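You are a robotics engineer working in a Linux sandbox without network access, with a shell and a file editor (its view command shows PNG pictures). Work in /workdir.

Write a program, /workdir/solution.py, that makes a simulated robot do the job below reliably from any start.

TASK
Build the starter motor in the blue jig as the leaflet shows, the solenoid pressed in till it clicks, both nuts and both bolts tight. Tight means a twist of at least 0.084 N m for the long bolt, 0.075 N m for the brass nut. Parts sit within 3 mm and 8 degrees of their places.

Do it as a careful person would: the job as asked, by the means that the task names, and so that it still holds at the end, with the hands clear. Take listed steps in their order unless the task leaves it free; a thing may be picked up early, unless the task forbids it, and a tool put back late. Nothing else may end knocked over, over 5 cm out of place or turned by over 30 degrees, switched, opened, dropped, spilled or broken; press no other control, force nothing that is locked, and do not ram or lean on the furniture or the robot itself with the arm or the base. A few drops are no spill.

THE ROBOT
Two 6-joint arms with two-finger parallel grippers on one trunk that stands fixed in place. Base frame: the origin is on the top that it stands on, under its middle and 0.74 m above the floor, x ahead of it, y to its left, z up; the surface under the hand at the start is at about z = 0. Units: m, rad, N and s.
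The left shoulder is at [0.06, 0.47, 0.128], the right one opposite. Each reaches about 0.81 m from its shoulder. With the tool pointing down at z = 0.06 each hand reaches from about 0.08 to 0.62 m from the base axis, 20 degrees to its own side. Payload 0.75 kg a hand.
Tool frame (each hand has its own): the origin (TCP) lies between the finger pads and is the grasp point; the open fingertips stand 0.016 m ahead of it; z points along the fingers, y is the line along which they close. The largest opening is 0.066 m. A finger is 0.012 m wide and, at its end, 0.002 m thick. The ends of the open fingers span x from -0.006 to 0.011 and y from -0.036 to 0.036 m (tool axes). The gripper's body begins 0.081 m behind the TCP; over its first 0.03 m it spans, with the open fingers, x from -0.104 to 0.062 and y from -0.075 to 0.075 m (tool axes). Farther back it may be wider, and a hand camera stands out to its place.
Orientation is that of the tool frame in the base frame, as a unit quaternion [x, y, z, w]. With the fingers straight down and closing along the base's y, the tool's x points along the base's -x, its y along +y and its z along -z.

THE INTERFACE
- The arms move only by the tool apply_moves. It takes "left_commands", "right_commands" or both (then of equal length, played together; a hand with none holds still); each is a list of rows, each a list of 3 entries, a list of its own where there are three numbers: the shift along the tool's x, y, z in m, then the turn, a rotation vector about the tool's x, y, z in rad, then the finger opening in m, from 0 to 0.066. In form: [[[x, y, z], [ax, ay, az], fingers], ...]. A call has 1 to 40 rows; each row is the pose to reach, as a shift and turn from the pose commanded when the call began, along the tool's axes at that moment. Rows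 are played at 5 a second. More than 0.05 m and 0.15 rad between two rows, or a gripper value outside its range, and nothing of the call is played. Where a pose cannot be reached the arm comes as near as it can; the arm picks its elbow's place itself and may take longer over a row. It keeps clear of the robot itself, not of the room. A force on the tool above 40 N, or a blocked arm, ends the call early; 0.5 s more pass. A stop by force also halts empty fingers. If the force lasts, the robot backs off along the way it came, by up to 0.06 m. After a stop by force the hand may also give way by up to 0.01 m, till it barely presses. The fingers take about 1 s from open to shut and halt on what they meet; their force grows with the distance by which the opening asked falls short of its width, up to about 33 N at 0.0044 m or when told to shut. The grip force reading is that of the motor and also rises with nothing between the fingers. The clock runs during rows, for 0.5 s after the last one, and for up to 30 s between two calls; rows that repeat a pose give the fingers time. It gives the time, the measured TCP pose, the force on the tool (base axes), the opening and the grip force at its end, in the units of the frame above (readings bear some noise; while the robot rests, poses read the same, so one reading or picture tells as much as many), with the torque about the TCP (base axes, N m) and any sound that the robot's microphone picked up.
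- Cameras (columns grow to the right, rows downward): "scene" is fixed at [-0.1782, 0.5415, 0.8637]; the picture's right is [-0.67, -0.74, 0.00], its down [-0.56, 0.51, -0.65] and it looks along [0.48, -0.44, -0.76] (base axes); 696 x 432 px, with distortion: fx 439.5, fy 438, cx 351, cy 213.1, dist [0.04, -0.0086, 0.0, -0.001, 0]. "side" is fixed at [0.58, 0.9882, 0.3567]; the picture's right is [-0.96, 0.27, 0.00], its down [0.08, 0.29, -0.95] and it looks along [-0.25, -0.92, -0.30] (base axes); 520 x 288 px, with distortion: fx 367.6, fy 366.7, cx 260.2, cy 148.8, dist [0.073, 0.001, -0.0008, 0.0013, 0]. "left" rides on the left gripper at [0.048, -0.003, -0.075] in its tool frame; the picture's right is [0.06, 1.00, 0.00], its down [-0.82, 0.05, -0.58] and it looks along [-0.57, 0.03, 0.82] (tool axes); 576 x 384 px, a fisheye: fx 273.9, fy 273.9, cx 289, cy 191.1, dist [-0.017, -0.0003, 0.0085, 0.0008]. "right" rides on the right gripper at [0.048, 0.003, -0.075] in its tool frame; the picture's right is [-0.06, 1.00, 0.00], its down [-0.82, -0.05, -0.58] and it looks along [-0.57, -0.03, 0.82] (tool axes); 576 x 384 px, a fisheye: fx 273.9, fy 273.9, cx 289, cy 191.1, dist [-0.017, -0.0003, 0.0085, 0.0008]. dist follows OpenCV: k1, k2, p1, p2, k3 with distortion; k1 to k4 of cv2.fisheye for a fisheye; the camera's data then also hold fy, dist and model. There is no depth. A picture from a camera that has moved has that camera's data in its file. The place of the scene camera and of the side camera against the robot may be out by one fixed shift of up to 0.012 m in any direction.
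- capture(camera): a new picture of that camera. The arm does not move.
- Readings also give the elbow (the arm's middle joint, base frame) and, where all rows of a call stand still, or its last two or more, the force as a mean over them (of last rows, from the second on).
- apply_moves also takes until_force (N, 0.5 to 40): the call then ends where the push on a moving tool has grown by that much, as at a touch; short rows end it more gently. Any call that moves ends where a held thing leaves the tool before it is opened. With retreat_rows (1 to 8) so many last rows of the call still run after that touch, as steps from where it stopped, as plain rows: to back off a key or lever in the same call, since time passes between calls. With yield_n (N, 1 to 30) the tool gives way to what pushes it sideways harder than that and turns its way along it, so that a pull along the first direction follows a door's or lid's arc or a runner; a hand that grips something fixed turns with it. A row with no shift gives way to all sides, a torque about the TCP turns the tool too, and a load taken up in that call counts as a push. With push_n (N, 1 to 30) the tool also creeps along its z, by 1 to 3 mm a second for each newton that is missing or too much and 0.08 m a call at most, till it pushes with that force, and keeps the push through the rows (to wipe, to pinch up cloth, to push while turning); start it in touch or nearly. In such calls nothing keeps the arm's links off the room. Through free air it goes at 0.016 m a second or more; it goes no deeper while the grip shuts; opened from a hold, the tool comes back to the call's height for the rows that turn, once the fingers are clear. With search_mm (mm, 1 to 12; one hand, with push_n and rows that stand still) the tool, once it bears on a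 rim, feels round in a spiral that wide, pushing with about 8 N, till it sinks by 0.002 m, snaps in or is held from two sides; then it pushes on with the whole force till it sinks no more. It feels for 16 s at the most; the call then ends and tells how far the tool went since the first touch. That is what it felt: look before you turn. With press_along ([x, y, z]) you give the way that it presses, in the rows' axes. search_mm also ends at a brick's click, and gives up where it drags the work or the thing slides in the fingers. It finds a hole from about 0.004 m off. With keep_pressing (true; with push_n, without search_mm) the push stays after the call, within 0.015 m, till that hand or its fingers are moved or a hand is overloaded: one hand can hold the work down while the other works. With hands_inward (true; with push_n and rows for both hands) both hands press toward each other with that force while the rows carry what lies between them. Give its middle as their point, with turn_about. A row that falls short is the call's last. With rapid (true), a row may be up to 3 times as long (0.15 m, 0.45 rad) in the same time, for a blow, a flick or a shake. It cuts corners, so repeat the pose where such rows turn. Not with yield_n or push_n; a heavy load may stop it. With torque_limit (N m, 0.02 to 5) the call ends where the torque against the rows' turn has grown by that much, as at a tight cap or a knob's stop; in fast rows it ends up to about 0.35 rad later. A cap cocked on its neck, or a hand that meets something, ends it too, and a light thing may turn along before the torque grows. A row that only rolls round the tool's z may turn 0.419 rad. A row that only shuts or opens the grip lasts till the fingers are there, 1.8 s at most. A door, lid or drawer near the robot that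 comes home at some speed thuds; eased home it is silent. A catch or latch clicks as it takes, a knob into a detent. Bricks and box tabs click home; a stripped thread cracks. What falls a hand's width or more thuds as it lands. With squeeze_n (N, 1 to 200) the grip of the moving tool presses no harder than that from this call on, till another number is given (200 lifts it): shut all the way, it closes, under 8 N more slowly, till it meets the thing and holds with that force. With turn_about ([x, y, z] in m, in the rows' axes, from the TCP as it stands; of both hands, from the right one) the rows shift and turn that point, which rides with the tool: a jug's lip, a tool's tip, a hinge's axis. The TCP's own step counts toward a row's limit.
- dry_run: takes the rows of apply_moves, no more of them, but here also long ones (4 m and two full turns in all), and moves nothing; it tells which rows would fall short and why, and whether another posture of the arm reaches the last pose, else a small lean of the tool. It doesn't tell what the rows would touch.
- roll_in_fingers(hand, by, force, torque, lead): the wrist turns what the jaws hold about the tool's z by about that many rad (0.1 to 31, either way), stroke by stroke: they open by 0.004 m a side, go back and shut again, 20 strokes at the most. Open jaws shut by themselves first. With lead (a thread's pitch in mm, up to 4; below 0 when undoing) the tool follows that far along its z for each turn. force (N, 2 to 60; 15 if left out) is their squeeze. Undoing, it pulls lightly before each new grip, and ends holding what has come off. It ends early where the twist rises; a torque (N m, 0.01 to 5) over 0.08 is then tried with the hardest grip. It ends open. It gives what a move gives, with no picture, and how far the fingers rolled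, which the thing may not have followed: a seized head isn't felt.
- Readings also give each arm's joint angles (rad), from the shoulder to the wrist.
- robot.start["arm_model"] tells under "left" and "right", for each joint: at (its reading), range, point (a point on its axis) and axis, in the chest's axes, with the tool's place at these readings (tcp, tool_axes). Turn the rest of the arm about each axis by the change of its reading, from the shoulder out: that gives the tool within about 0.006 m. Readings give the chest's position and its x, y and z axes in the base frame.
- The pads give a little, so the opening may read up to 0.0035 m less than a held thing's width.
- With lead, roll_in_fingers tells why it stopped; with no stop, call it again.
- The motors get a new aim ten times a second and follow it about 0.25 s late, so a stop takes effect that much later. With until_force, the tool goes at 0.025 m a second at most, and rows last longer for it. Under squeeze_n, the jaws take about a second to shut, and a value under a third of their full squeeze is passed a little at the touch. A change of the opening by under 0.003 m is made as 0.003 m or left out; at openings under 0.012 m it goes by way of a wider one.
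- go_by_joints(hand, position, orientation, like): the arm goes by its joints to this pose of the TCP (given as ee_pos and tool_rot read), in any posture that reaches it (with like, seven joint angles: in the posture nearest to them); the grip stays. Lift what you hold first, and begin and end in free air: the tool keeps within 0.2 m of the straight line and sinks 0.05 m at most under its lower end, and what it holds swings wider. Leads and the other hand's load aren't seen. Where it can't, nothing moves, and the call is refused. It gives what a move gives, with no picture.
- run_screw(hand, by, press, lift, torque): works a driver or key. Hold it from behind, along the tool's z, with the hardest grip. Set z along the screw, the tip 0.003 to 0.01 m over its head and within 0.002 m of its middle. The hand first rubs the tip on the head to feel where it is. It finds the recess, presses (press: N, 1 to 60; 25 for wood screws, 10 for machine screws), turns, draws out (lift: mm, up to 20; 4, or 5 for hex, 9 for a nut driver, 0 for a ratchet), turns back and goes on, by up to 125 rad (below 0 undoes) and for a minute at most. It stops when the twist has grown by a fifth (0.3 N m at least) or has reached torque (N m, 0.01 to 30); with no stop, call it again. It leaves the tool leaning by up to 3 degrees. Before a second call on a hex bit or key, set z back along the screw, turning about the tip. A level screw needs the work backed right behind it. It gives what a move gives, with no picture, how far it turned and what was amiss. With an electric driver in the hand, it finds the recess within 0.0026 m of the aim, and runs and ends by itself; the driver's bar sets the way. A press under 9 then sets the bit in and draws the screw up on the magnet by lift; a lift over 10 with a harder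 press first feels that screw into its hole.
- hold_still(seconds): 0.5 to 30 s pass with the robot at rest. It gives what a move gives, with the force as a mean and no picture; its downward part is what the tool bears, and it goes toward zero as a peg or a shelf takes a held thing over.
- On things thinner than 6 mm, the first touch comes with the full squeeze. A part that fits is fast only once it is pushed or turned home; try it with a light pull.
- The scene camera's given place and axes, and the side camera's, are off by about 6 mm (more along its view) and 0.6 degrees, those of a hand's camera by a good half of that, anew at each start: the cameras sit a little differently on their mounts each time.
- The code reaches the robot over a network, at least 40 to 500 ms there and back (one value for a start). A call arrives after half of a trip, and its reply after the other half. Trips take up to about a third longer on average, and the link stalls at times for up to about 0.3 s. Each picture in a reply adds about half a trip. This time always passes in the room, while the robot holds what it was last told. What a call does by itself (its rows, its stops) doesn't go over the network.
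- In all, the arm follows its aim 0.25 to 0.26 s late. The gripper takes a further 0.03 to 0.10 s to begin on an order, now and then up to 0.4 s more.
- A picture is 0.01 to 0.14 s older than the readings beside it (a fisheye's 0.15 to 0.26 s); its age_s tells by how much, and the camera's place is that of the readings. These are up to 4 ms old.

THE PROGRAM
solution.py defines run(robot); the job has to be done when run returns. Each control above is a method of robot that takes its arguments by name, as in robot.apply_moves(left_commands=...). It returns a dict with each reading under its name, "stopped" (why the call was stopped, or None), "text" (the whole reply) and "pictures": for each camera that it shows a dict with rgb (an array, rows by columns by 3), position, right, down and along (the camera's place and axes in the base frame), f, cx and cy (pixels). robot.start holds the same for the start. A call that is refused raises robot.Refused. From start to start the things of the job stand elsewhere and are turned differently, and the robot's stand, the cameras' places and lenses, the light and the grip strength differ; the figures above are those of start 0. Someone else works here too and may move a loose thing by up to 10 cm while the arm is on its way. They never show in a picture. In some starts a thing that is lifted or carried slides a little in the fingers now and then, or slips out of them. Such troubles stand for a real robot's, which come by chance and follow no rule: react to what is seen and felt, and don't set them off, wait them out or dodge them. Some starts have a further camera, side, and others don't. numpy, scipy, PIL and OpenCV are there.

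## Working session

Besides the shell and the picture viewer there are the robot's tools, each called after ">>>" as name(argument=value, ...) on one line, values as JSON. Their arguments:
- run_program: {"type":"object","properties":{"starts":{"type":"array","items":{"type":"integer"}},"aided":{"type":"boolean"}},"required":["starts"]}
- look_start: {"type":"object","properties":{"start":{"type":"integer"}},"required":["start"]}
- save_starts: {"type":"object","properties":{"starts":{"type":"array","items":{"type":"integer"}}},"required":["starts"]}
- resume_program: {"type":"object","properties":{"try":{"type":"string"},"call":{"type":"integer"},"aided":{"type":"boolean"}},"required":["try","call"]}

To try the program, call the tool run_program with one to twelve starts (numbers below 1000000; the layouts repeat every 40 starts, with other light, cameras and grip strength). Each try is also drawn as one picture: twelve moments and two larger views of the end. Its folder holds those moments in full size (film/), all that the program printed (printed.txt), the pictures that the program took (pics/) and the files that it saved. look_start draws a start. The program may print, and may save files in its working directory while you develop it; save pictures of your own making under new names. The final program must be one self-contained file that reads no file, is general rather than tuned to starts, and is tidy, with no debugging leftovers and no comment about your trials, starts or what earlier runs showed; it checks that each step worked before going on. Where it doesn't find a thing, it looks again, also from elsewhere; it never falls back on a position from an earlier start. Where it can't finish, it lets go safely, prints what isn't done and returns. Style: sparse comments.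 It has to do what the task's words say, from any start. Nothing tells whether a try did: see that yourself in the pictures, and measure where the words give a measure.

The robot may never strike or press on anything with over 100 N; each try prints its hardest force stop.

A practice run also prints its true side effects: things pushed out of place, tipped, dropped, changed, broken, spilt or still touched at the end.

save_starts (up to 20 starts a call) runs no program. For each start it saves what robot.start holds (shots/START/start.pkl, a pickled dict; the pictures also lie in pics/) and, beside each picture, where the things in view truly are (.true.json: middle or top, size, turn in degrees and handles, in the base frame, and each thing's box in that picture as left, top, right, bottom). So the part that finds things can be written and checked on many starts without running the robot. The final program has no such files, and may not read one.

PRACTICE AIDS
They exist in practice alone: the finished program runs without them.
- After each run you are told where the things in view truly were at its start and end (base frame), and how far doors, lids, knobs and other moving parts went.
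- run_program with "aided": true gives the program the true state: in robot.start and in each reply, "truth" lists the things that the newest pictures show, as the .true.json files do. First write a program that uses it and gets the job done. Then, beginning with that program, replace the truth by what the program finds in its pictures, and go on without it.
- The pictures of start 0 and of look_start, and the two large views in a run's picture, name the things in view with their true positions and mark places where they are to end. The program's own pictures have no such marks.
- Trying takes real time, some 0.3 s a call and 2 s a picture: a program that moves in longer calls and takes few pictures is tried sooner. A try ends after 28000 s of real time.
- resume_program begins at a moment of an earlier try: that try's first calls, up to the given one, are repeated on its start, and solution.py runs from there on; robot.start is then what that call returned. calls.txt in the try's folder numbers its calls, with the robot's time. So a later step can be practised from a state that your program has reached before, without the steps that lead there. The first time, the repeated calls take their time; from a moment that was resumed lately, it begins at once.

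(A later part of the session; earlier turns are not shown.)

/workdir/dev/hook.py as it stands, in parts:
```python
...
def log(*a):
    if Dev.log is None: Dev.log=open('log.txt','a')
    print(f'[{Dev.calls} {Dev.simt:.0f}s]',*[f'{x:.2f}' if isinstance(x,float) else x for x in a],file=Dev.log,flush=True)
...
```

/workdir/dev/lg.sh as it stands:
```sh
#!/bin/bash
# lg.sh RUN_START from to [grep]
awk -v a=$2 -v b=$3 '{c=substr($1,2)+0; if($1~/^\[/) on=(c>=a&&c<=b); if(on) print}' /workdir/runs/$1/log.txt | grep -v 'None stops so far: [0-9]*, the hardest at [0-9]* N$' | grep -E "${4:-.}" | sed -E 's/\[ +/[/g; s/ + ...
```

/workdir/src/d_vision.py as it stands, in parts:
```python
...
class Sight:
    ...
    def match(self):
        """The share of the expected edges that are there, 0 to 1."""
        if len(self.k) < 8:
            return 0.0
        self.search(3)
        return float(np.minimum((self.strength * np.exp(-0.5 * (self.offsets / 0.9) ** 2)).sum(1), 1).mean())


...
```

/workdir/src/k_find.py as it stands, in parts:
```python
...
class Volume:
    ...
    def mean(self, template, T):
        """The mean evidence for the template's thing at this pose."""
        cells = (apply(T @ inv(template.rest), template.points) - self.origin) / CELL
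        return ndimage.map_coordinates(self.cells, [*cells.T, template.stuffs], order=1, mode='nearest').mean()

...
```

View /workdir/tmp/o.png

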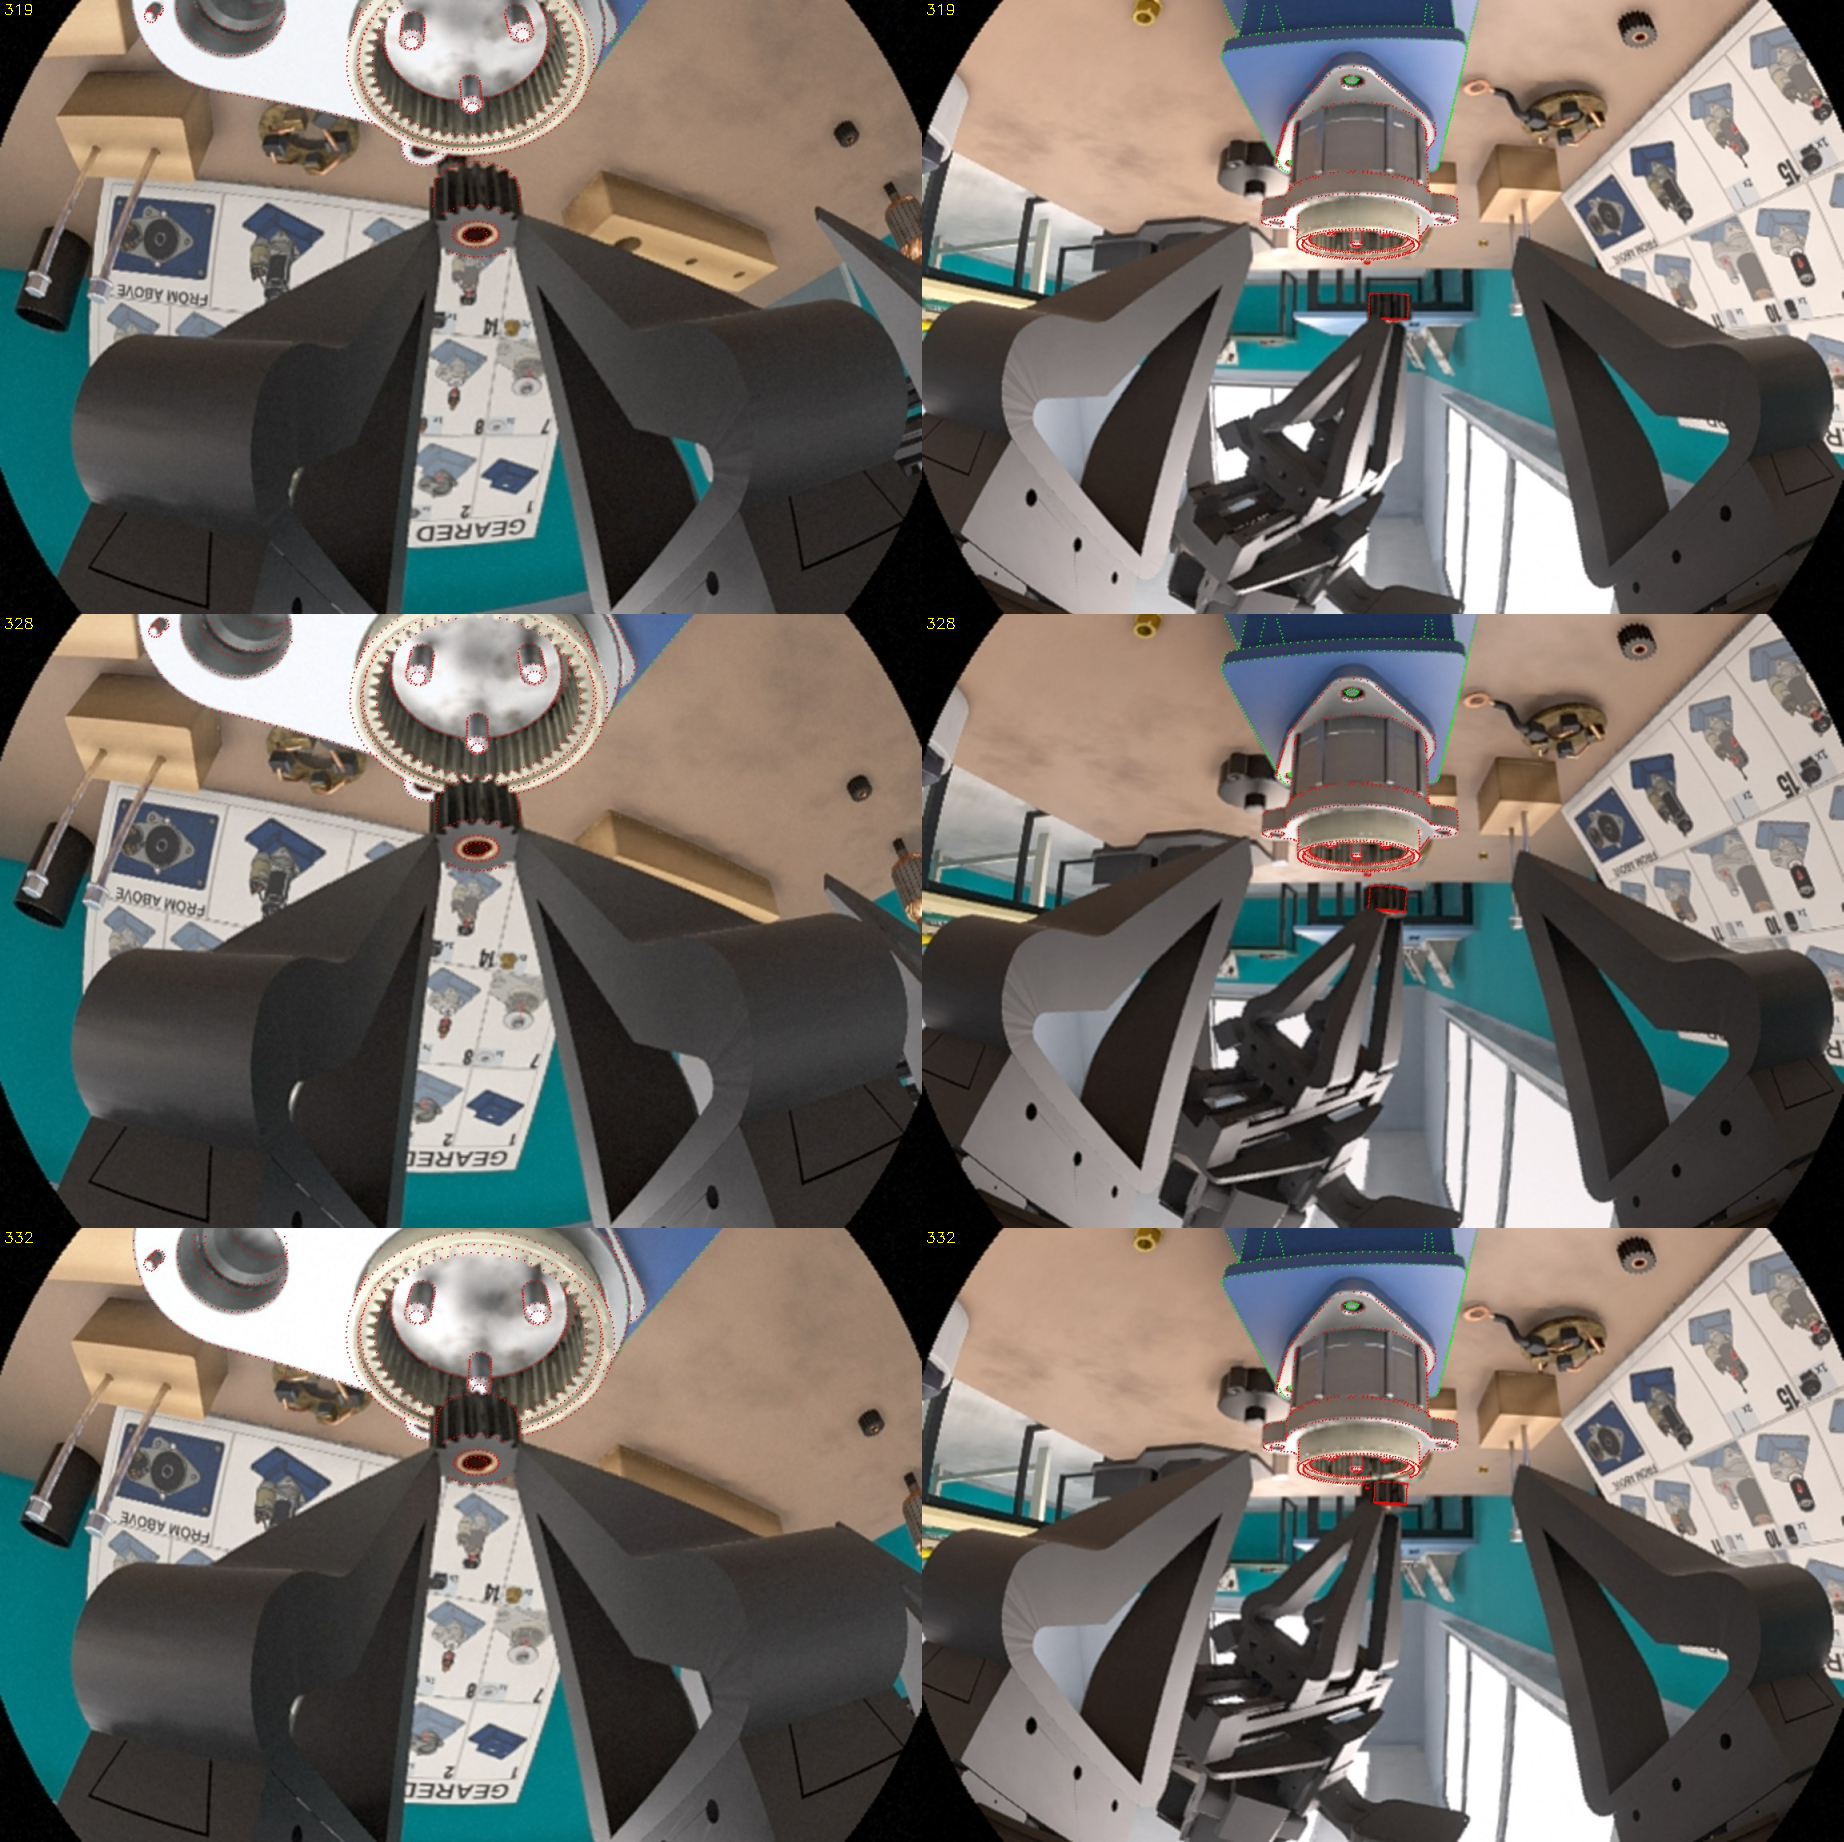

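```bash
cd /workdir; cat > dev/st1.py <<'EOF'
import re,glob,sys,numpy as np,collections
np.set_printoptions(precision=1,suppress=True,linewidth=170)
for pre in sys.argv[1:]:
    D=collections.defaultdict(list)
    for run in sorted(glob.glob(f'/workdir/runs/{pre}*')):
        last=None
        for l in open(run+'/log.txt',errors='ignore'):
            m=re.match(r'\[(\d+) \d+s\] over (\w+) .*array\(\[(.*?)\]\), (\d+), ([\d.]+)',l)
            if m: last=(m[2],np.array(eval(m[3])),run[-3:],int(m[1]))
            elif '  lower' in l and last: D[last[0]].append(last[1:]); last=None
    print('==',pre)
    for n,v in D.items():
        e=np.array([x[0] for x in v]); r=np.hypot(e[:,0],e[:,1])
        print(f'{n:9} n={len(v):3} mean',e.mean(0),'xy50/90',np.percentile(r,[50,90]),'big',[(x[1],x[2],round(float(a),1)) for x,a in zip(v,r) if a>2.6][:6])
EOF
python3 dev/st1.py 056 057
```

```text
== 056
pinion    n= 12 mean [-0.4  0.5  0.9] xy50/90 [0.8 1.3] big []
ring      n= 14 mean [0.1 0.3 0.8] xy50/90 [0.8 1. ] big []
carrier   n= 18 mean [-0.2  0.4  1.1] xy50/90 [0.8 1.2] big []
planet    n= 23 mean [-0.1  0.4  1.3] xy50/90 [0.9 1.5] big []
bearing   n=181 mean [0.1 0.2 1.2] xy50/90 [0.6 1. ] big []
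armature  n=  6 mean [-0.3  0.6  0.7] xy50/90 [1.2 1.3] big []
barrel    n= 14 mean [0.  0.5 1.1] xy50/90 [0.8 1.6] big []
plunger   n=  8 mean [ 0.  -0.9  2.3] xy50/90 [0.8 2.3] big [('144', 782, 3.8)]
solenoid  n= 18 mean [0.2 0.1 1.4] xy50/90 [1.2 2.5] big [('144', 860, 3.1), ('144', 920, 2.8)]
brushes   n= 12 mean [0.3 0.5 4.3] xy50/90 [0.7 1.5] big []
cover     n= 13 mean [0.2 0.1 1.5] xy50/90 [0.8 1.3] big []
bolt      n= 48 mean [-0.2 -0.7  1.2] xy50/90 [1.7 4.3] big [('128', 1110, 4.7), ('144', 1412, 6.3), ('144', 1516, 3.4), ('147', 1119, 2.8), ('147', 1247, 3.0), ('147', 1280, 4.3)]
nose      n= 10 mean [-2.8 -4.1 -0.9] xy50/90 [ 6.7 14.6] big [('129', 130, 14.6), ('129', 139, 15.1), ('132', 117, 7.4), ('146', 116, 12.2), ('147', 125, 5.9), ('148', 115, 7.8)]
nut       n=  2 mean [0.3 0.5 2.6] xy50/90 [1.3 1.5] big []
== 057
nose      n= 12 mean [-3.2  1.9 -0.7] xy50/90 [ 8.2 11.2] big [('163', 118, 5.4), ('173', 121, 8.2), ('173', 131, 7.3), ('175', 122, 5.1), ('176', 125, 7.9), ('176', 133, 8.2)]
pinion    n= 16 mean [-0.2  0.4  1. ] xy50/90 [0.5 1.3] big []
ring      n= 11 mean [0.1 0.7 0.5] xy50/90 [0.9 1.6] big []
carrier   n= 23 mean [-0.2  0.9  0.9] xy50/90 [1.2 1.7] big []
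planet    n= 29 mean [0.1 1.  0.7] xy50/90 [1.1 2.3] big [('163', 337, 6.9), ('175', 412, 5.8)]
bearing   n=  7 mean [0.2 0.8 1.3] xy50/90 [1.1 1.5] big []
armature  n=  5 mean [-0.1  0.6  1. ] xy50/90 [1.1 1.2] big []
barrel    n= 10 mean [0.3 0.6 1. ] xy50/90 [1.4 1.6] big []
plunger   n=  7 mean [0.  0.2 1.6] xy50/90 [0.3 0.9] big []
solenoid  n= 12 mean [-0.1 -0.1  1.2] xy50/90 [0.6 0.9] big []
brushes   n= 10 mean [0.3 0.4 4.5] xy50/90 [0.6 1.1] big []
cover     n= 54 mean [0.2 0.4 1.3] xy50/90 [0.8 1.4] big []
bolt      n= 17 mean [ 1.  -0.4  0.3] xy50/90 [1.6 3.5] big [('177', 1179, 2.8), ('178', 1257, 2.7), ('179', 1274, 3.4), ('179', 1300, 3.7), ('179', 1307, 5.9)]
```

```bash
cd /workdir; cat src/d_vision.py
```

```text
# ---------------------------------------------------------------- pictures and model fitting

class Picture:
    def __init__(self, data):
        self.rgb = np.asarray(data['rgb'], np.uint8)
        self.size = np.array(self.rgb.shape[1::-1])
        self.focal = np.array([data['f'], data.get('fy', data['f'])])
        self.centre = np.array([data['cx'], data['cy']])
        self.dist = np.array(data.get('dist', np.zeros(5)), float)
        self.fisheye = data.get('model') == 'fisheye'
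        axes = np.array([data['right'], data['down'], data['along']]).T
        self.given = pose(data['position'], Rotation.from_matrix(axes).as_matrix())
        self.blocked = np.zeros(self.rgb.shape[:2], np.uint8)
        if self.fisheye:
            self.blocked += 1
            cv2.circle(self.blocked, tuple(int(c) for c in self.centre), 280, 0, -1)

    @property
    @functools.lru_cache(5)
    def slopes(self):
        tone = np.sqrt(cv2.GaussianBlur(self.rgb.astype('f4'), (0, 0), 0.7) + 6) * 20
        tone = cv2.transform(tone, np.array([[0.3, 0.5, 0.2], [0.7, 0, -0.7], [-0.4, 0.8, -0.4]], 'f4'))
        return [cv2.Scharr(tone, -1, *d, scale=1 / 32) for d in ((1, 0), (0, 1))]

    @property
    @functools.lru_cache(8)
    def ridges(self):
        """Edge strength (0 to 255), blurred and sharp, for each of eight directions of the normal."""
        gx, gy = self.slopes
        xx, xy, yy = (np.einsum('ijk,ijk->ij', a, b) for a, b in ((gx, gx), (gx, gy), (gy, gy)))
        maps = np.zeros((2, 8, *xx.shape), np.uint8)
        for i, (c, s) in enumerate(polar(1, 22.5 * i) for i in range(8)):
            across = float(c * c) * xx + float(2 * c * s) * xy + float(s * s) * yy
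            g = np.sqrt(np.maximum(2.5 * across - 1.5 * (xx + yy), 0))
            g = (255 * g / (g + 5)).astype(np.uint8)
            maps[:, i] = cv2.GaussianBlur(cv2.dilate(g, None), (0, 0), 1.8), g
        maps[:, :, self.blocked > 0] = maps[:, :, [0, -1]] = maps[:, :, :, [0, -1]] = 40
        return maps

    def strength(self, pixels, normals, sharp):
        """Mean edge strength, 0 to 1, of outlines given as (..., n, 2) pixels."""
        ways = np.round(np.arctan2(normals[..., 1], normals[..., 0]) * 8 / np.pi).astype(int) % 8
        u, v = (np.clip((pixels[..., a] + 0.5).astype(int), 0, self.size[a] - 1) for a in (0, 1))
        return self.ridges[int(sharp)][ways, v, u].mean(-1) / 255

    def pixels(self, points):
        """Pixels of points given in the camera's frame."""
        x, y, z = np.moveaxis(points, -1, 0)
        k = self.dist
        if self.fisheye:
            r = np.maximum(np.hypot(x, y), 1e-9)
            angle = np.minimum(np.arctan2(r, z), 1.5)
            a2 = angle * angle
            scale = angle * (1 + a2 * (k[0] + a2 * (k[1] + a2 * (k[2] + a2 * k[3])))) / r
            return np.stack([x * scale, y * scale], -1) * self.focal + self.centre
        z = np.maximum(z, 0.4 * np.hypot(x, y) + 1e-9)
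        x, y = x / z, y / z
        r2 = np.minimum(x * x + y * y, 1.5)
        scale = 1 + r2 * (k[0] + r2 * (k[1] + r2 * k[4]))
        return np.stack([x * scale + 2 * k[2] * x * y + k[3] * (r2 + 2 * x * x),
                         y * scale + 2 * k[3] * x * y + k[2] * (r2 + 2 * y * y)], -1) * self.focal + self.centre

    def rays(self, pixels):
        """Unit directions of pixels in the camera's frame."""
        want = flat = (np.asarray(pixels, float) - self.centre) / self.focal
        for _ in range(4):
            r = np.maximum(np.linalg.norm(flat, axis=-1, keepdims=True), 1e-9)
            rays = np.concatenate([flat * np.sin(r) / r, np.cos(r)] if self.fisheye else [flat, r * 0 + 1], -1)
            flat = flat + want - (self.pixels(rays) - self.centre) / self.focal
        return unit(rays)

    def shows(self, pixels):
        inside = ((pixels > 2) & (pixels < self.size - 3)).all(-1)
        u, v = np.moveaxis(np.where(inside[..., None], pixels + 0.5, 0).astype(int), -1, 0)
        return inside & (self.blocked[v, u] == 0)

    def contrast(self, pixels, normals):
        """Strength of the edges that cross the normals at these (n, m, 2) pixels."""
        where = pixels.astype('f4')
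        gx, gy = (cv2.remap(g, where, None, cv2.INTER_LINEAR) for g in self.slopes)
        nx, ny = normals.T.astype('f4')[:, :, None, None]
        across, along = gx * nx + gy * ny, gy * nx - gx * ny
        return np.sqrt(np.maximum((across * across - 1.5 * along * along).sum(-1), 0))


def in_sight(picture, shape, M, points, normals, screens):
    """Which surface points of a shape at M (camera frame) the picture shows."""
    seen = picture.shows(picture.pixels(apply(M, points)))
    lifted = points + normals * shape.cell * 1.1
    for other, N in [(shape, M), *screens]:
        k = np.flatnonzero(seen)
        back = inv(N)
        seen[k] = ~other.hides(apply(back @ M, lifted[k]), back[:3, 3])
    return seen


def outline(picture, shape, M, screens=(), most=400):
    """Indices of the shape's edge samples that should show as edges."""
    eye = inv(M)[:3, 3].astype('f4')
    a, b = np.einsum('fij,ij->fi', shape.faces, eye - shape.points)
    k = np.flatnonzero(np.where(shape.crease, (a > 0) | (b > 0), a * b < 0))
    k = k[picture.shows(picture.pixels(apply(M, shape.points[k])))][:3 * most]
    return k[in_sight(picture, shape, M, shape.points[k], unit(shape.faces[:, k].sum(0)), screens)][:most]


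def across_edges(picture, shape, M, k):
    """Pixels of edge samples, the normals there, and how a twist of the shape moves the pixels."""
    points = shape.points[k].astype(float)
    steps = np.r_[np.zeros((1, 3)), np.eye(3) * 1e-5][:, None]
    pixels = picture.pixels(apply(M, points + steps))
    motion = np.moveaxis(pixels[1:] - pixels[0], 0, -1) / 1e-5
    along = unit(np.einsum('npa,na->np', motion, shape.tangents[k]))
    return pixels[0], along[:, ::-1] * [1, -1], np.concatenate([motion, np.cross(points[:, None], motion)], -1)


class Guess:
    """A pose to be fitted, with its spread (m and rad) about a pivot, along the outer frame's axes."""

    def __init__(self, T, place, angle, pivot=(0, 0, 0)):
        self.T = self.prior = T
        A = adjoint(pose(-apply(T, pivot)) @ T)
        self.weight = A.T @ np.diag(np.r_[np.ones(3) / place, np.ones(3) / angle] ** 2) @ A
        self.spread = np.linalg.inv(self.weight)

    def moved(self):
        return untwist(inv(self.prior) @ self.T)


class Sight:
    """A shape in a picture. Both poses are chains of matrices and guesses, multiplied in order."""

    def __init__(self, picture, camera, shape, place, screens=(), trust=1.0):
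        self.picture, self.camera, self.shape, self.place = picture, camera, shape, place
        self.screens, self.trust = screens, trust
        self.k, self.rough, self.aside = np.zeros(0, int), shape.rough, np.zeros(6)

    @staticmethod
    def product(chain):
        T = np.eye(4)
        for link in chain:
            T = T @ (link.T if isinstance(link, Guess) else link)
        return T

    def relative(self):
        return inv(self.product(self.camera)) @ self.product(self.place) @ twist(self.aside)

    def leeway(self):
        """The covariance of the twist by which a rough shape may seem to lie aside, most of all in depth."""
        shape = self.shape
        ray = shape.middle - inv(self.relative())[:3, 3]
        A = adjoint(pose(shape.middle, between(EZ, unit(ray))[:3, :3]))
        return A @ np.diag(self.rough * np.r_[1, 1, np.array([2.5 * norm(ray), 2, 2, 2]) / shape.radius]) ** 2 @ A.T

    def levers(self):
        """For each guess, the twist of the shape (own frame) per twist of the guess."""
        back = inv(self.product(self.place))
        for chain, sign in ((self.place, 1), (self.camera, -1)):
            for i, link in enumerate(chain):
                if isinstance(link, Guess):
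                    yield link, sign * adjoint(back @ self.product(chain[:i + 1]))

    def choose(self):
        view = inv(self.product(self.camera))
        screens = [(shape, view @ self.product(chain)) for shape, chain in self.screens]
        self.k = outline(self.picture, self.shape, self.relative(), screens)

    def search(self, reach):
        """Finds the edges within reach pixels of each sample."""
        pixels, normals, motion = across_edges(self.picture, self.shape, self.relative(), self.k)
        self.J = np.einsum('np,npa->na', normals, motion)
        steps = np.arange(-reach - 1, reach + 2.0)
        g = self.picture.contrast(pixels[:, None] + steps[:, None] * normals[:, None], normals)
        a, b, c = g[:, :-2], g[:, 1:-1], g[:, 2:]
        peak = (b > a) & (b >= c)
        self.offsets = steps[1:-1] + peak * 0.5 * (a - c) / np.minimum(a - 2 * b + c, -1e-6)
        self.strength = peak * b * b / (b * b + 16) * np.sqrt(b / (b.max(1, keepdims=True) + 1e-6))

    def pull(self, moved, blur):
        gap = self.offsets - moved[:, None]
        w = self.strength * np.exp(-0.5 * (gap / blur) ** 2)
        total = w.sum(1) + 1e-9
        return (w * gap).sum(1) / total, total / (total + 0.25)

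    def match(self):
        """The share of the expected edges that are there, 0 to 1."""
        if len(self.k) < 8:
            return 0.0
        self.search(3)
        return float(np.minimum((self.strength * np.exp(-0.5 * (self.offsets / 0.9) ** 2)).sum(1), 1).mean())


def fit(sights, guesses, blurs=(4, 2.5, 1.5, 1, 0.7)):
    """Moves the guesses until the model edges lie on the picture's, from coarse to fine."""
    slot = {id(g): slice(6 * i, 6 * i + 6) for i, g in enumerate(guesses)}
    n = 6 * len(guesses)
    for stage, blur in enumerate(blurs):
        rows = []
        for s in sights:
            if stage in (0, 2):
                s.choose()
            if len(s.k) >= 8:
                s.search(int(2.5 * blur + 2))
                A = np.zeros((6, n))
                for guess, lever in s.levers():
                    if id(guess) in slot:
                        A[:, slot[id(guess)]] += lever
                rows.append((s, A, s.leeway(), s.aside))
        away = np.concatenate([g.moved() for g in guesses])
        prior = np.zeros((n, n))
        for g in guesses:
            prior[slot[id(g)], slot[id(g)]] = g.weight
        x, H = np.zeros(n), prior
        for _ in range(4):
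            H, b, shares = prior.copy(), -prior @ (away + x), []
            for s, A, leeway, before in rows:
                gap, w = s.pull(s.J @ (A @ x + s.aside - before), blur)
                weighted = s.J.T * w * s.trust * min(0.5, 60 / len(w)) / (0.15 + 0.3 * blur * blur)
                stiff = weighted @ s.J
                soften = np.linalg.inv(np.eye(6) + stiff @ leeway)
                shares.append((soften @ (weighted @ gap + stiff @ s.aside), soften @ stiff @ A))
                H += A.T @ shares[-1][1]
                b += A.T @ shares[-1][0]
            step = np.linalg.solve(H, b)
            x += step
            for (s, _, leeway, _), (pull, stiff) in zip(rows, shares):
                s.aside = leeway @ (pull - stiff @ step)
        spread = np.linalg.inv(H)
        for g in guesses:
            g.T = g.T @ twist(x[slot[id(g)]])
            g.spread = spread[slot[id(g)], slot[id(g)]]


def hunt(sights, guess, draws=3000):
    """Moves a guess to the best of many poses drawn from its spread."""
    root, rows = np.linalg.cholesky(guess.spread), []
    for s in sights:
        levers = [lever for link, lever in s.levers() if link is guess]
        if levers:
            s.choose()
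        if levers and len(s.k) >= 8:
            pixels, normals, motion = across_edges(s.picture, s.shape, s.relative(), s.k[:100])
            rows.append((s.picture, pixels.astype('f4'), normals, (motion @ sum(levers) @ root).astype('f4')))
    if not rows:
        return
    rng = np.random.default_rng(0)
    x = rng.normal(0, 1.3, (draws, 6)).astype('f4')
    x[0] = 0
    for size in (0.5, 0.3, 0.15, 0.07, 0):
        score = sum(len(pixels) * picture.strength(pixels + np.tensordot(x, motion, (1, 2)), normals, size < 0.2)
                    for picture, pixels, normals, motion in rows) / sum(len(row[1]) for row in rows)
        best = x[np.argsort(0.003 * (x * x).sum(1) - score)[:20]]
        x = np.r_[best, best.repeat(draws // 80, 0) + rng.normal(0, size, (draws // 80 * 20, 6))].astype('f4')
    guess.T = guess.T @ twist(root @ best[0])
```

```bash
cd /workdir; W=165 dev/lg.sh 057_start175 278 420 | grep -v "route\|study\|TRUTH" | head -100
```

```text
[278 401s] inspect carrier [-0.3 -0.2 0.3 0.2 0.1 0.1] 0.62 0.63
[278 401s] CHECKPOINT place planet rss 356 278 real 494 wait 303 cpu 71
[278 401s] plan left [np.int64(20), np.int64(3)] True -1.98 -0.60 [0. 20.]
[282 413s] locate planet [0.7 1.1 0. ] [-0. -0.2 8.3] tool [0.1 -0.3 0.2 0.1 0.1 0.1] 0.52
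[284 415s] locate planet [-0.2 0.2 -0. ] [-0.2 0.1 0.7] tool [-0.3 -0. 0. -0. -0. 0. ] 0.48
[286 418s] at grasp [-0.1 0.1 0.4 0.1 0. 0. ] [0. -8.3 -2.4]
[289 420s] gap 16.90 18.00 32.40 [-0.2 0.7 0. 0.1 0. 0. ]
[291 422s] held planet [-0. -0.2 0.2 0.1 -0.1 -0.1] 0.44 0.44 -0.01 
[291 422s] insert -1.41 [7. 6.]
[296 431s] held planet [0.1 0.1 -0.1 0.1 -0. -0.1] 0.46 0.46 -0.00 
[296 431s] over planet [0.9 -1.3 -1.1 -0.2 -1.1 0.2] 0.45 0.51 [('est-true', array([-0.7, 0.1, 0.4]), 1, 1.0)]
[296 431s] gate [1. -0.8 6.7] [0.1 -1. -0.6]
[302 437s] held planet [0. -0.1 0.2 0.1 0. -0.1] 0.46 0.47 0.01 
[302 437s] over planet [1.1 -1.1 -1.2 -1.1 -1.6 0.1] 0.46 0.65 [('est-true', array([-0.9, -1. , -1.1]), 2, 1.8)]
[302 437s] gate [1.1 -1.3 -2. ] [-1. -1.5 0. ]
[306 439s] held planet [0.2 -0.2 0.4 0.2 0. -0. ] 0.46 0.45 -0.01 
[306 439s] over planet [-0.4 1.3 1.1 1.7 -1.2 0.1] 0.45 0.62 [('est-true', array([-0. , 0.7, 0.2]), 3, 2.1)]
[306 439s] gate [-0.9 1.5 2.2] [1.6 -1.3 -0.1]
[309 442s] held planet [-0.1 -0. 0.2 0.2 0.2 0.1] 0.48 0.48 0.00 
[309 442s] over planet [0. 0.5 0.3 1. -1.2 0.2] 0.47 0.57 [('est-true', array([0.2, 0.2, 1. ]), 4, 1.8)]
[309 442s] gate [0.4 0.2 0.9] [1.1 -1.4 0.1]
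[311 445s] lower 6.90 [-0.2 -0.9 -0.6] [8.5 -12.6 1.8] 16.90
[312 446s] lower 0.00 [0.3 -0.5 -3.1] [9.8 -13.7 1.8] 16.90
[312 446s] down [0.6 0.2 3.9 -0.1 0.1 -0.1]
[314 448s] TROUBLE in insert the left arm can't reach along that line
[314 448s] TROUBLE the left arm can't reach along that line
[314 448s] plan left [np.int64(1), np.int64(3)] True -1.89 -0.60 [0. 20.]
[318 459s] locate planet [-0.8 1.7 -0.1] [-0.1 -0. 1.7] tool [-0.6 -0. -0.3 0. -0.1 0. ] 0.61
[321 462s] locate planet [-0.1 -0. -0.1] [-0.3 -0. -0.4] tool [-0.1 0. -0.1 -0. 0. 0. ] 0.54
[322 464s] at grasp [-0. 0.4 -0.7 0. 0.2 -0.2] [-2.8 5.4 0.2]
[325 467s] gap 1.30 18.00 32.90 [-3.6 -12.1 -3.1 1. -0.8 0.7]
[327 470s] TROUBLE the fingers missed the planet
[327 470s] plan left [np.int64(11), np.int64(9)] True -2.25 -0.60 [0. 20.]
[330 478s] locate planet [1.4 -1.1 0. ] [0.4 0.1 -1.3] tool [-0.1 0.3 -0.1 -0. 0.1 0. ] 0.51
[332 480s] locate planet [0.5 -0.2 -0.1] [0.5 -0.1 -0.4] tool [-0. 0.3 -0.1 -0. 0. -0. ] 0.48
[337 485s] at grasp [0.7 0.6 0.1 -0.2 0.2 -0.1] [-2.6 4.4 -0.2]
[340 489s] gap 0.00 18.00 24.50 [3.3 -2.1 -2.4 0.1 0.8 -0.4]
[342 492s] TROUBLE the fingers missed the planet
[342 492s] plan right [np.int64(13), np.int64(2)] True -2.77 -0.80 [0. 20.]
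[346 522s] locate planet [-0.8 2.4 0.1] [-0. -0.1 0.5] tool [0.7 0.1 -0. -0. 0.1 0. ] 0.63
[348 524s] locate planet [0.1 0.1 -0.2] [0.1 -0.2 0.1] tool [-0.1 0.1 -0.1 -0. -0. 0. ] 0.61
[354 530s] at grasp [3. 0.8 3.4 -0.3 0.1 0.3] [3.8 4. -1.2]
[356 532s] TROUBLE the fingers missed the planet
[356 532s] plan left [np.int64(23), np.int64(3)] True -2.99 -0.60 [0. 20.]
[360 560s] locate planet [-2.3 4.8 -0.4] [1.4 0.6 -1.3] tool [-2.1 0.6 -0.9 -0.2 -0.8 0.1] 0.52
[366 565s] locate planet [0.8 0.6 -0.4] [1.3 0.4 -1.2] tool [-0.5 -0.4 -0.2 0. -0.2 0. ] 0.48
[367 567s] at grasp [0.5 0.1 0.7 0.1 0.1 -0. ] [-3.8 7.2 -2.1]
[370 579s] gap 21.50 18.00 32.10 [-2.3 -3. 1.1 0.4 0.2 0.4]
[372 581s] held planet [-0.3 0.9 0.2 0.4 0.6 -0.2] 0.32 0.41 0.09 [5.9 -0.7 8. 1.6 -4. -4.5]
[372 581s] insert -1.16 [7. 6.]
[378 590s] held planet [1.5 -0.7 2.2 -0.6 -0. 0.6] 0.39 0.31 -0.08 
[378 590s] over planet [-0.4 1. 1.8 -0.8 0.5 0.2] 0.39 0.34 [('est-true', array([1.8, 1.5, 3.5]), 7, 1.8)]
[378 590s] gate [-5.5 1.6 10. ] [-1.5 0.9 -3.2]
[384 596s] held planet [1. 0. 2.3 0.2 0.2 -0.1] 0.34 0.37 0.03 
[384 596s] over planet [0.9 -0. -0.2 -1.5 -0.7 0.2] 0.36 0.61 [('est-true', array([0.8, 3.5, 1.5]), 13, 2.0)]
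[384 596s] gate [-0.4 -0.2 5.4] [-1.3 -1.5 -0.2]
[390 602s] held planet [-0.4 -0.1 -0.1 0.2 0.7 -0.1] 0.40 0.43 0.03 [5.3 -2.2 -3.3 -0.3 6.4 3.5]
[390 602s] over planet [-1.1 -0.1 0.5 1.1 2. 0. ] 0.40 0.41 [('est-true', array([0.8, 3.3, 1.8]), 13, 2.1)]
[390 602s] gate [0.2 -2. 2.7] [0.9 1.9 0.2]
[400 612s] held planet [0.5 0.5 1.2 0.5 -0.2 -0.5] 0.36 0.33 -0.04 
[400 612s] over planet [1.4 -1.3 1.6 -0.3 1.2 -0.6] 0.35 0.47 [('est-true', array([-2.4, 2.1, 3.7]), 15, 1.1)]
[400 612s] gate [2.7 -4.5 4.6] [0.1 1.1 -1.7]
[406 618s] held planet [0.5 0.9 0.3 0.3 -0.6 -0.3] 0.40 0.38 -0.02 
[406 618s] over planet [-2.1 -0.5 0.9 1.6 2.8 -0.1] 0.36 0.40 [('est-true', array([-4. , 1.6, 3.5]), 15, 3.0)]
[406 618s] gate [2.4 -7. 2.1] [1.5 2.6 -7.3]
[412 625s] held planet [0.8 0.4 1.2 0.4 0.1 -0.4] 0.39 0.46 0.09 [3.6 -1.1 -0.3 -4. 0.3 5.2]
[412 625s] over planet [0.2 -0.3 4. 3.4 -1.1 0. ] 0.30 0.43 [('est-true', array([-5.1, 2.7, 8.9]), 16, 3.5)]
[412 625s] gate [3.2 -7.8 5.2] [3.2 -1.4 -6. ]
[416 631s] TROUBLE in insert the planet has slid too far in the fingers
[417 633s] insert -inf [0. 0.]
[417 633s] rest -inf [140. -160. -0. 0. 0. 0.] -1.66 0
[417 633s] TROUBLE no place was found to set the planet down
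[418 636s] rest -inf [140. -160. -0. 0. 0. 0.] -1.66 0
[418 636s] TROUBLE no place was found to set the planet down
[419 639s] rest -inf [140. -160. -0. 0. 0. 0.] -1.66 0
[419 639s] TROUBLE no place was found to set the planet down
[420 642s] rest -inf [140. -160. -0. 0. 0. 0.] -1.66 0
[420 642s] TROUBLE no place was found to set the planet down
[420 642s] rest -inf [140. -160. -0. 0. 0. 0.] -1.66 0
[420 642s] TROUBLE no place was found to set the planet down
[420 642s] rest -inf [140. -160. -0. 0. 0. 0.] -1.66 0
[420 642s] TROUBLE no place was found to set the planet down
[420 642s] rest -inf [140. -160. -0. 0. 0. 0.] -1.66 0
[420 642s] TROUBLE no place was found to set the planet down
[420 642s] rest -inf [140. -160. -0. 0. 0. 0.] -1.66 0
[420 642s] TROUBLE no place was found to set the planet down
[420 642s] FAILED place planet the planet couldn't be put in its place: no place was found to set the planet down
[420 642s] rest -inf [140. -160. -0. 0. 0. 0.] -1.66 0
[420 642s] rest -inf [140. -160. -0. 0. 0. 0.] -1.66 0
[420 642s] rest -inf [140. -160. -0. 0. 0. 0.] -1.66 0
```

```bash
cd /workdir; W=185 dev/lg.sh 057_start173 483 530 | grep -v "study\|TRUTH" | head -40
```

```text
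[483 747s] inspect bearing [-0.3 0.7 1.2 1.3 0.9 0.4] 0.53 0.55
[483 747s] CHECKPOINT place armature rss 356 483 real 785 wait 507 cpu 98
[483 747s] plan right [np.int64(20), np.int64(10)] True -0.40 -0.40 [0. 20.]
[487 764s] locate armature [0.2 -1.3 -0.9] [0.4 0.9 -2.1] tool [1.6 0.2 -3.8 -0.2 -0. -0.1] 0.62
[494 772s] locate armature [0.3 -0.4 0.9] [-0.6 -0.4 -0.2] tool [-0.1 -0.1 1.3 0. 0.1 0. ] 0.59
[497 777s] at grasp [-0.1 -0. 0.5 0.1 0.2 -0.1] [2.2 7.1 -1.2]
[500 781s] gap 27.40 27.80 31.50 [-0.9 0.8 -0.7 0.1 0.2 -0.1]
[502 783s] held armature [0.5 -1. 1.6 -0.9 -0.7 0.2] 0.59 0.59 0.00 
[502 783s] insert -0.00 [0. 6.]
[504 790s] route True 17 tilt 0.00 [1.2 0.7 0.9 0.3 1.3 2.3] [0.9 0.4 0.9 0.3 1.6 2.1] 0.21
[505 792s] reply apply_moves stopped in row 4 (right hand): the force on the tool passed its limit at 40 N (the readings are from after the stop); the commanded pose is now the measured
[506 793s] route True 19 tilt 0.00 [1.2 0.7 1. 0.3 1.3 2.3] [0.9 0.4 0.9 0.3 1.6 2.1] 0.37
[507 796s] reply apply_moves stopped in row 9 (right hand): the arm was blocked; the commanded pose is now the measured one 
[507 796s] TROUBLE in insert the right arm was stopped on its way
[508 798s] insert -0.00 [0. 6.]
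[510 800s] route True 16 tilt 0.00 [1.1 0.6 0.9 0.3 1.4 2.2] [0.9 0.4 0.9 0.3 1.6 2.1] 0.30
[511 802s] reply apply_moves stopped in row 5 (right hand): the force on the tool passed its limit at 40 N (the readings are from after the stop); the commanded pose is now the measured
[512 803s] route True 16 tilt 0.00 [1.1 0.6 0.9 0.3 1.4 2.2] [0.9 0.4 0.9 0.3 1.6 2.1] 0.22
[513 805s] reply apply_moves stopped in row 7 (right hand): the arm was blocked; the commanded pose is now the measured one 
[513 805s] TROUBLE in insert the right arm was stopped on its way
[514 807s] rest -inf [165.3 -143.7 22.2 -81.4 -38.3 0. ] -1.15 0
[514 807s] TROUBLE no place was found to set the armature down
[515 811s] rest -inf [165.3 -143.7 22.2 -81.4 -38.3 0. ] -1.15 0
[515 811s] TROUBLE no place was found to set the armature down
[516 814s] rest -inf [165.3 -143.7 22.2 -81.4 -38.3 0. ] -1.15 0
[516 814s] TROUBLE no place was found to set the armature down
[516 814s] rest -inf [165.3 -143.7 22.2 -81.4 -38.3 0. ] -1.15 0
[516 814s] TROUBLE no place was found to set the armature down
[516 814s] rest -inf [165.3 -143.7 22.2 -81.4 -38.3 0. ] -1.15 0
[516 814s] TROUBLE no place was found to set the armature down
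[516 814s] rest -inf [165.3 -143.7 22.2 -81.4 -38.3 0. ] -1.15 0
[516 814s] TROUBLE no place was found to set the armature down
[516 814s] rest -inf [165.3 -143.7 22.2 -81.4 -38.3 0. ] -1.15 0
[516 814s] TROUBLE no place was found to set the armature down
[516 814s] rest -inf [165.3 -143.7 22.2 -81.4 -38.3 0. ] -1.15 0
[516 814s] TROUBLE no place was found to set the armature down
[516 814s] rest -inf [165.3 -143.7 22.2 -81.4 -38.3 0. ] -1.15 0
[516 814s] TROUBLE no place was found to set the armature down
[516 814s] rest -inf [165.3 -143.7 22.2 -81.4 -38.3 0. ] -1.15 0
[516 814s] TROUBLE no place was found to set the armature down
```

```bash
cd /workdir; W=165 dev/lg.sh 057_start179 1208 1333 | grep -v "study\|TRUTH\|route\|  head" | head -130
```

```text
[1208 1933s] inspect cover [0.5 0.1 0.5 -0.6 0.8 0.1] 0.59 0.60
[1208 1933s] CHECKPOINT place bolt rss 363 1208 real 2026 wait 1575 cpu 247
[1208 1933s] plan left [np.int64(15), np.int64(12)] True -1.50 -1.30 [0. 20.]
[1213 1944s] locate bolt [-2.7 -2.1 -0.4] [-1.2 -0.8 5.4] tool [-0.6 0.6 -1.6 0. 0.4 -0.1] 0.54
[1218 1948s] locate bolt [0.4 0. 0.2] [-1. -0.3 -1.9] tool [0.5 -0.4 0.3 0.1 0.2 -0. ] 0.61
[1221 1952s] at grasp [-0.1 -0.8 -0.2 0.2 0.1 -0.3] [0.6 -1.9 -3.1]
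[1223 1954s] gap 9.00 10.40 33.10 [-2.2 0.1 -2.6 0.3 -0. -0.1]
[1225 1957s] held bolt [0.5 -0.1 -0.6 0. 0.2 0.2] 0.55 0.56 0.01 
[1225 1957s] insert -0.00 [0. 6.]
[1231 1970s] held bolt [-1.4 -0. -0.1 -0.1 0.2 0.1] 0.54 0.48 -0.06 
[1233 1977s] over bolt [-0.5 1.4 0.1 0.3 -0.1 0.3] 0.52 0.54 0.51 [('est-true', array([1.3, 2.2, 0.6]), 1, 0.3)]
[1233 1977s] gate [3.4 4.5 9.9] [0.1 -0. -0.2]
[1239 1982s] held bolt [-0.4 -0.8 -0.2 -0.2 -0. -0.1] 0.53 0.55 0.02 
[1241 1987s] over bolt [-0. -0.2 0.1 0. -0.2 0.3] 0.53 0.52 0.45 [('est-true', array([2.9, 0.5, -1.2]), 1, 0.4)]
[1241 1987s] gate [-1.3 -1.8 3.1] [-0.1 -0.4 0. ]
[1247 1992s] held bolt [-0.6 -0.9 -0.4 -0.2 0.2 0.1] 0.54 0.55 0.01 
[1249 1997s] over bolt [1.2 2. -0.4 1. -0.6 0.2] 0.52 0.43 0.54 [('est-true', array([1.6, 0.3, -1.1]), 1, 1.1)]
[1249 1997s] gate [0. 1.9 0.3] [1. -0.7 0.3]
[1253 2003s] lower 69.77 [-1.2 -0.9 1.4] [5.1 -5.7 4.3] 9.00
[1254 2004s] lower 59.27 [0.3 0.3 1.7] [6.6 -6. 4. ] 9.00
[1255 2006s] lower 50.80 [-0.3 -0.6 2.2] [6.1 -4.8 3.8] 9.00
[1256 2007s] lower 42.44 [-0.5 -0.2 0.9] [6.6 -6.1 4.5] 9.00
[1257 2009s] lower 32.54 [-0.6 -0.6 1.4] [5.6 -5.6 4. ] 9.00
[1258 2010s] lower 22.66 [-0.1 -1.2 1.6] [6.4 -5.9 3.2] 9.00
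[1259 2012s] lower 16.18 [0.2 -1. 2.2] [5.8 -5.3 2.6] 9.00
[1260 2013s] lower 9.21 [-0.2 -0.8 1.5] [5.7 -5.7 3.4] 9.00
[1261 2015s] lower 0.00 [0.1 -0.8 2.9] [5.2 -4.8 2.1] 9.00
[1266 2019s] head 0.39 0.39 [0.5 0.6 0.2]
[1266 2019s] thread 0.05 5.25 -0.95 1.19
[1266 2019s] thread 0.05 4.25 -1.00 1.19
[1266 2019s] thread -0.20 5.00 -0.95 1.19
[1266 2019s] thread 0.05 4.25 -1.00 1.19
[1266 2019s] over bolt [1. 2. 0.6 0.3 0.1 0.3] 0.46 0.37 0.34 [('est-true', array([1.3, -1.6, -0.3]), 1, 0.7)] head [5.7 0.2 17.4]
[1266 2019s] gate [-1.9 -1.8 3.1] [-0.2 1.1 -0.1]
[1274 2027s] head 0.38 0.38 [0. 0.1 0. ]
[1274 2027s] thread 0.55 4.25 -1.00 1.27
[1274 2027s] thread 0.30 5.50 -0.88 1.25
[1274 2027s] thread 0.05 4.25 -1.00 1.26
[1274 2027s] thread -0.20 5.25 -0.88 1.24
[1274 2027s] over bolt [-0.1 0.2 0.1 0.1 0.2 0.2] 0.41 0.39 0.35 [('est-true', array([1.9, -2.8, -1.2]), 1, 0.8)] head [5.8 0.3 17.1]
[1274 2027s] gate [-0.1 -1.3 1.2] [0.2 -0.5 -0.5]
[1279 2033s] lower 31.00 [0. -0.5 0.6] [6.1 -5.2 2.6] 9.00
[1280 2034s] lower 21.06 [-0.1 -0.3 0.8] [6.9 -6. 1.9] 9.00
[1281 2036s] lower 10.94 [-0.8 -1.1 -2.7] [1.4 -0.7 3.1] 9.00
[1282 2037s] lower 0.00 [-0. -0.2 0.3] [5.2 -5.5 2.2] 9.00
[1287 2042s] head 0.40 0.41 [0.3 0.5 0.3]
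[1287 2042s] thread 0.05 4.25 -0.98 1.02
[1287 2042s] thread -0.70 5.00 -0.94 1.50
[1287 2042s] thread 0.05 4.25 -0.99 1.06
[1287 2042s] thread -0.20 5.00 -0.93 1.51
[1287 2042s] over bolt [-0.7 -0.3 0.4 -0.3 0.6 0.1] 0.49 0.45 0.29 [('est-true', array([1.1, -1.4, -0. ]), 0, 1.1)] head [6. 0.3 16.3]
[1287 2042s] gate [2. 1.2 1.4] [0.9 -1.6 -0.9]
[1295 2050s] head 0.36 0.36 [-1. -0.8 -0.2]
[1295 2050s] thread 1.80 5.00 -0.87 1.30
[1295 2050s] thread 1.55 4.25 -1.00 0.96
[1295 2050s] thread 0.05 5.00 -0.89 1.33
[1295 2050s] thread 0.05 4.25 -1.00 1.00
[1295 2050s] over bolt [0.2 -2. -1.8 0.2 -0.8 0.1] 0.40 0.34 0.35 [('est-true', array([1.9, -3.1, -1.8]), 2, 0.5)] head [5. 0.1 19.7]
[1295 2050s] gate [0.2 -0.7 -2.4] [1.3 -1.6 0.1]
[1300 2055s] head 0.33 0.32 [-0.4 -0.4 -0.3]
[1300 2055s] thread -0.45 4.50 -1.00 0.90
[1300 2055s] thread 0.05 4.50 -0.86 1.15
[1300 2055s] thread -0.20 4.25 -1.00 0.92
[1300 2055s] thread 0.05 4.50 -0.88 1.17
[1300 2055s] over bolt [-0.5 0.3 0.2 0.3 -0.1 -0. ] 0.42 0.27 0.32 [('est-true', array([1.7, -3.3, -1.3]), 4, 1.1)] head [4.2 -0.4 20.1]
[1300 2055s] gate [-0. 0.8 0.1] [2.3 -1.7 -0.2]
[1305 2062s] lower 0.00 [1. -2.2 2.2] [2.2 -0.2 6.6] 9.00
[1307 2062s] head 0.40 0.41 [-0.3 -0.1 -0.2]
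[1307 2062s] thread 0.80 4.75 -0.81 1.04
[1307 2062s] thread 0.05 4.75 -0.82 1.05
[1307 2062s] over bolt [-0.2 -0.6 -0.7 0.2 -0.4 -0. ] 0.46 0.37 [('est-true', array([2.6, -5.3, -1.4]), 6, 3.7)] head [3.6 -0.4 21.6]
[1307 2062s] gauge 1.10
[1307 2062s] down [-0.9 -2.6 0.8 1.7 -1.7 -0.5]
[1312 2067s] inspect bolt [1.1 -1.2 2.1 1.1 -1.3 0.9] 0.49 0.50
[1320 2078s] inspect bolt [-3.4 5.6 3.6 2.3 1.9 -1.3] 0.56 0.61
[1320 2078s] plan left [np.int64(8), np.int64(8)] True -0.70 -0.60 [0. 20.]
[1324 2090s] locate bolt [2. -0.7 0.6] [-0.3 0. 41.5] tool [-1.8 0. 2.6 0. -0.4 0.1] 0.54
[1327 2094s] locate bolt [-0.2 0. -0.3] [2. 0.6 -7.1] tool [0.3 0.8 -1. -0.7 -0.3 -0.4] 0.64
[1330 2098s] at grasp [0.1 0.6 -0.3 -0.1 0.1 0.1] [3.6 -6.4 1.5]
[1332 2101s] gap 9.90 10.40 32.80 [-0.3 0.1 -0.1 -0. -0. 0.1]
[1332 2101s] TROUBLE the left arm can't reach along that line
[1332 2101s] rest -inf [93.5 275.6 2.5 71.8 51. 0. ] -1.06 0
[1332 2101s] TROUBLE no place was found to set the bolt down
[1332 2101s] rest -inf [93.5 275.6 2.5 71.8 51. 0. ] -1.06 0
[1332 2101s] TROUBLE no place was found to set the bolt down
[1332 2101s] rest -inf [93.5 275.6 2.5 71.8 51. 0. ] -1.06 0
[1332 2101s] TROUBLE no place was found to set the bolt down
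[1332 2101s] rest -inf [93.5 275.6 2.5 71.8 51. 0. ] -1.06 0
[1332 2101s] TROUBLE no place was found to set the bolt down
[1332 2101s] rest -inf [93.5 275.6 2.5 71.8 51. 0. ] -1.06 0
[1332 2101s] TROUBLE no place was found to set the bolt down
[1332 2101s] rest -inf [93.5 275.6 2.5 71.8 51. 0. ] -1.06 0
[1332 2101s] TROUBLE no place was found to set the bolt down
[1332 2101s] rest -inf [93.5 275.6 2.5 71.8 51. 0. ] -1.06 0
[1332 2101s] TROUBLE no place was found to set the bolt down
[1332 2101s] rest -inf [93.5 275.6 2.5 71.8 51. 0. ] -1.06 0
[1332 2101s] TROUBLE no place was found to set the bolt down
[1332 2101s] rest -inf [93.5 275.6 2.5 71.8 51. 0. ] -1.06 0
[1332 2101s] TROUBLE no place was found to set the bolt down
[1332 2101s] rest -inf [93.5 275.6 2.5 71.8 51. 0. ] -1.06 0
[1332 2101s] TROUBLE no place was found to set the bolt down
[1332 2101s] FAILED place bolt the bolt couldn't be put in its place: no place was found to set the bolt down
[1332 2101s] rest -inf [93.5 275.6 2.5 71.8 51. 0. ] -1.06 0
[1332 2101s] rest -inf [93.5 275.6 2.5 71.8 51. 0. ] -1.06 0
[1332 2101s] rest -inf [93.5 275.6 2.5 71.8 51. 0. ] -1.06 0
[1333 2108s] lower 103.54 [1.8 0.1 8.8] [2.5 -6.6 9.4] 9.90
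```

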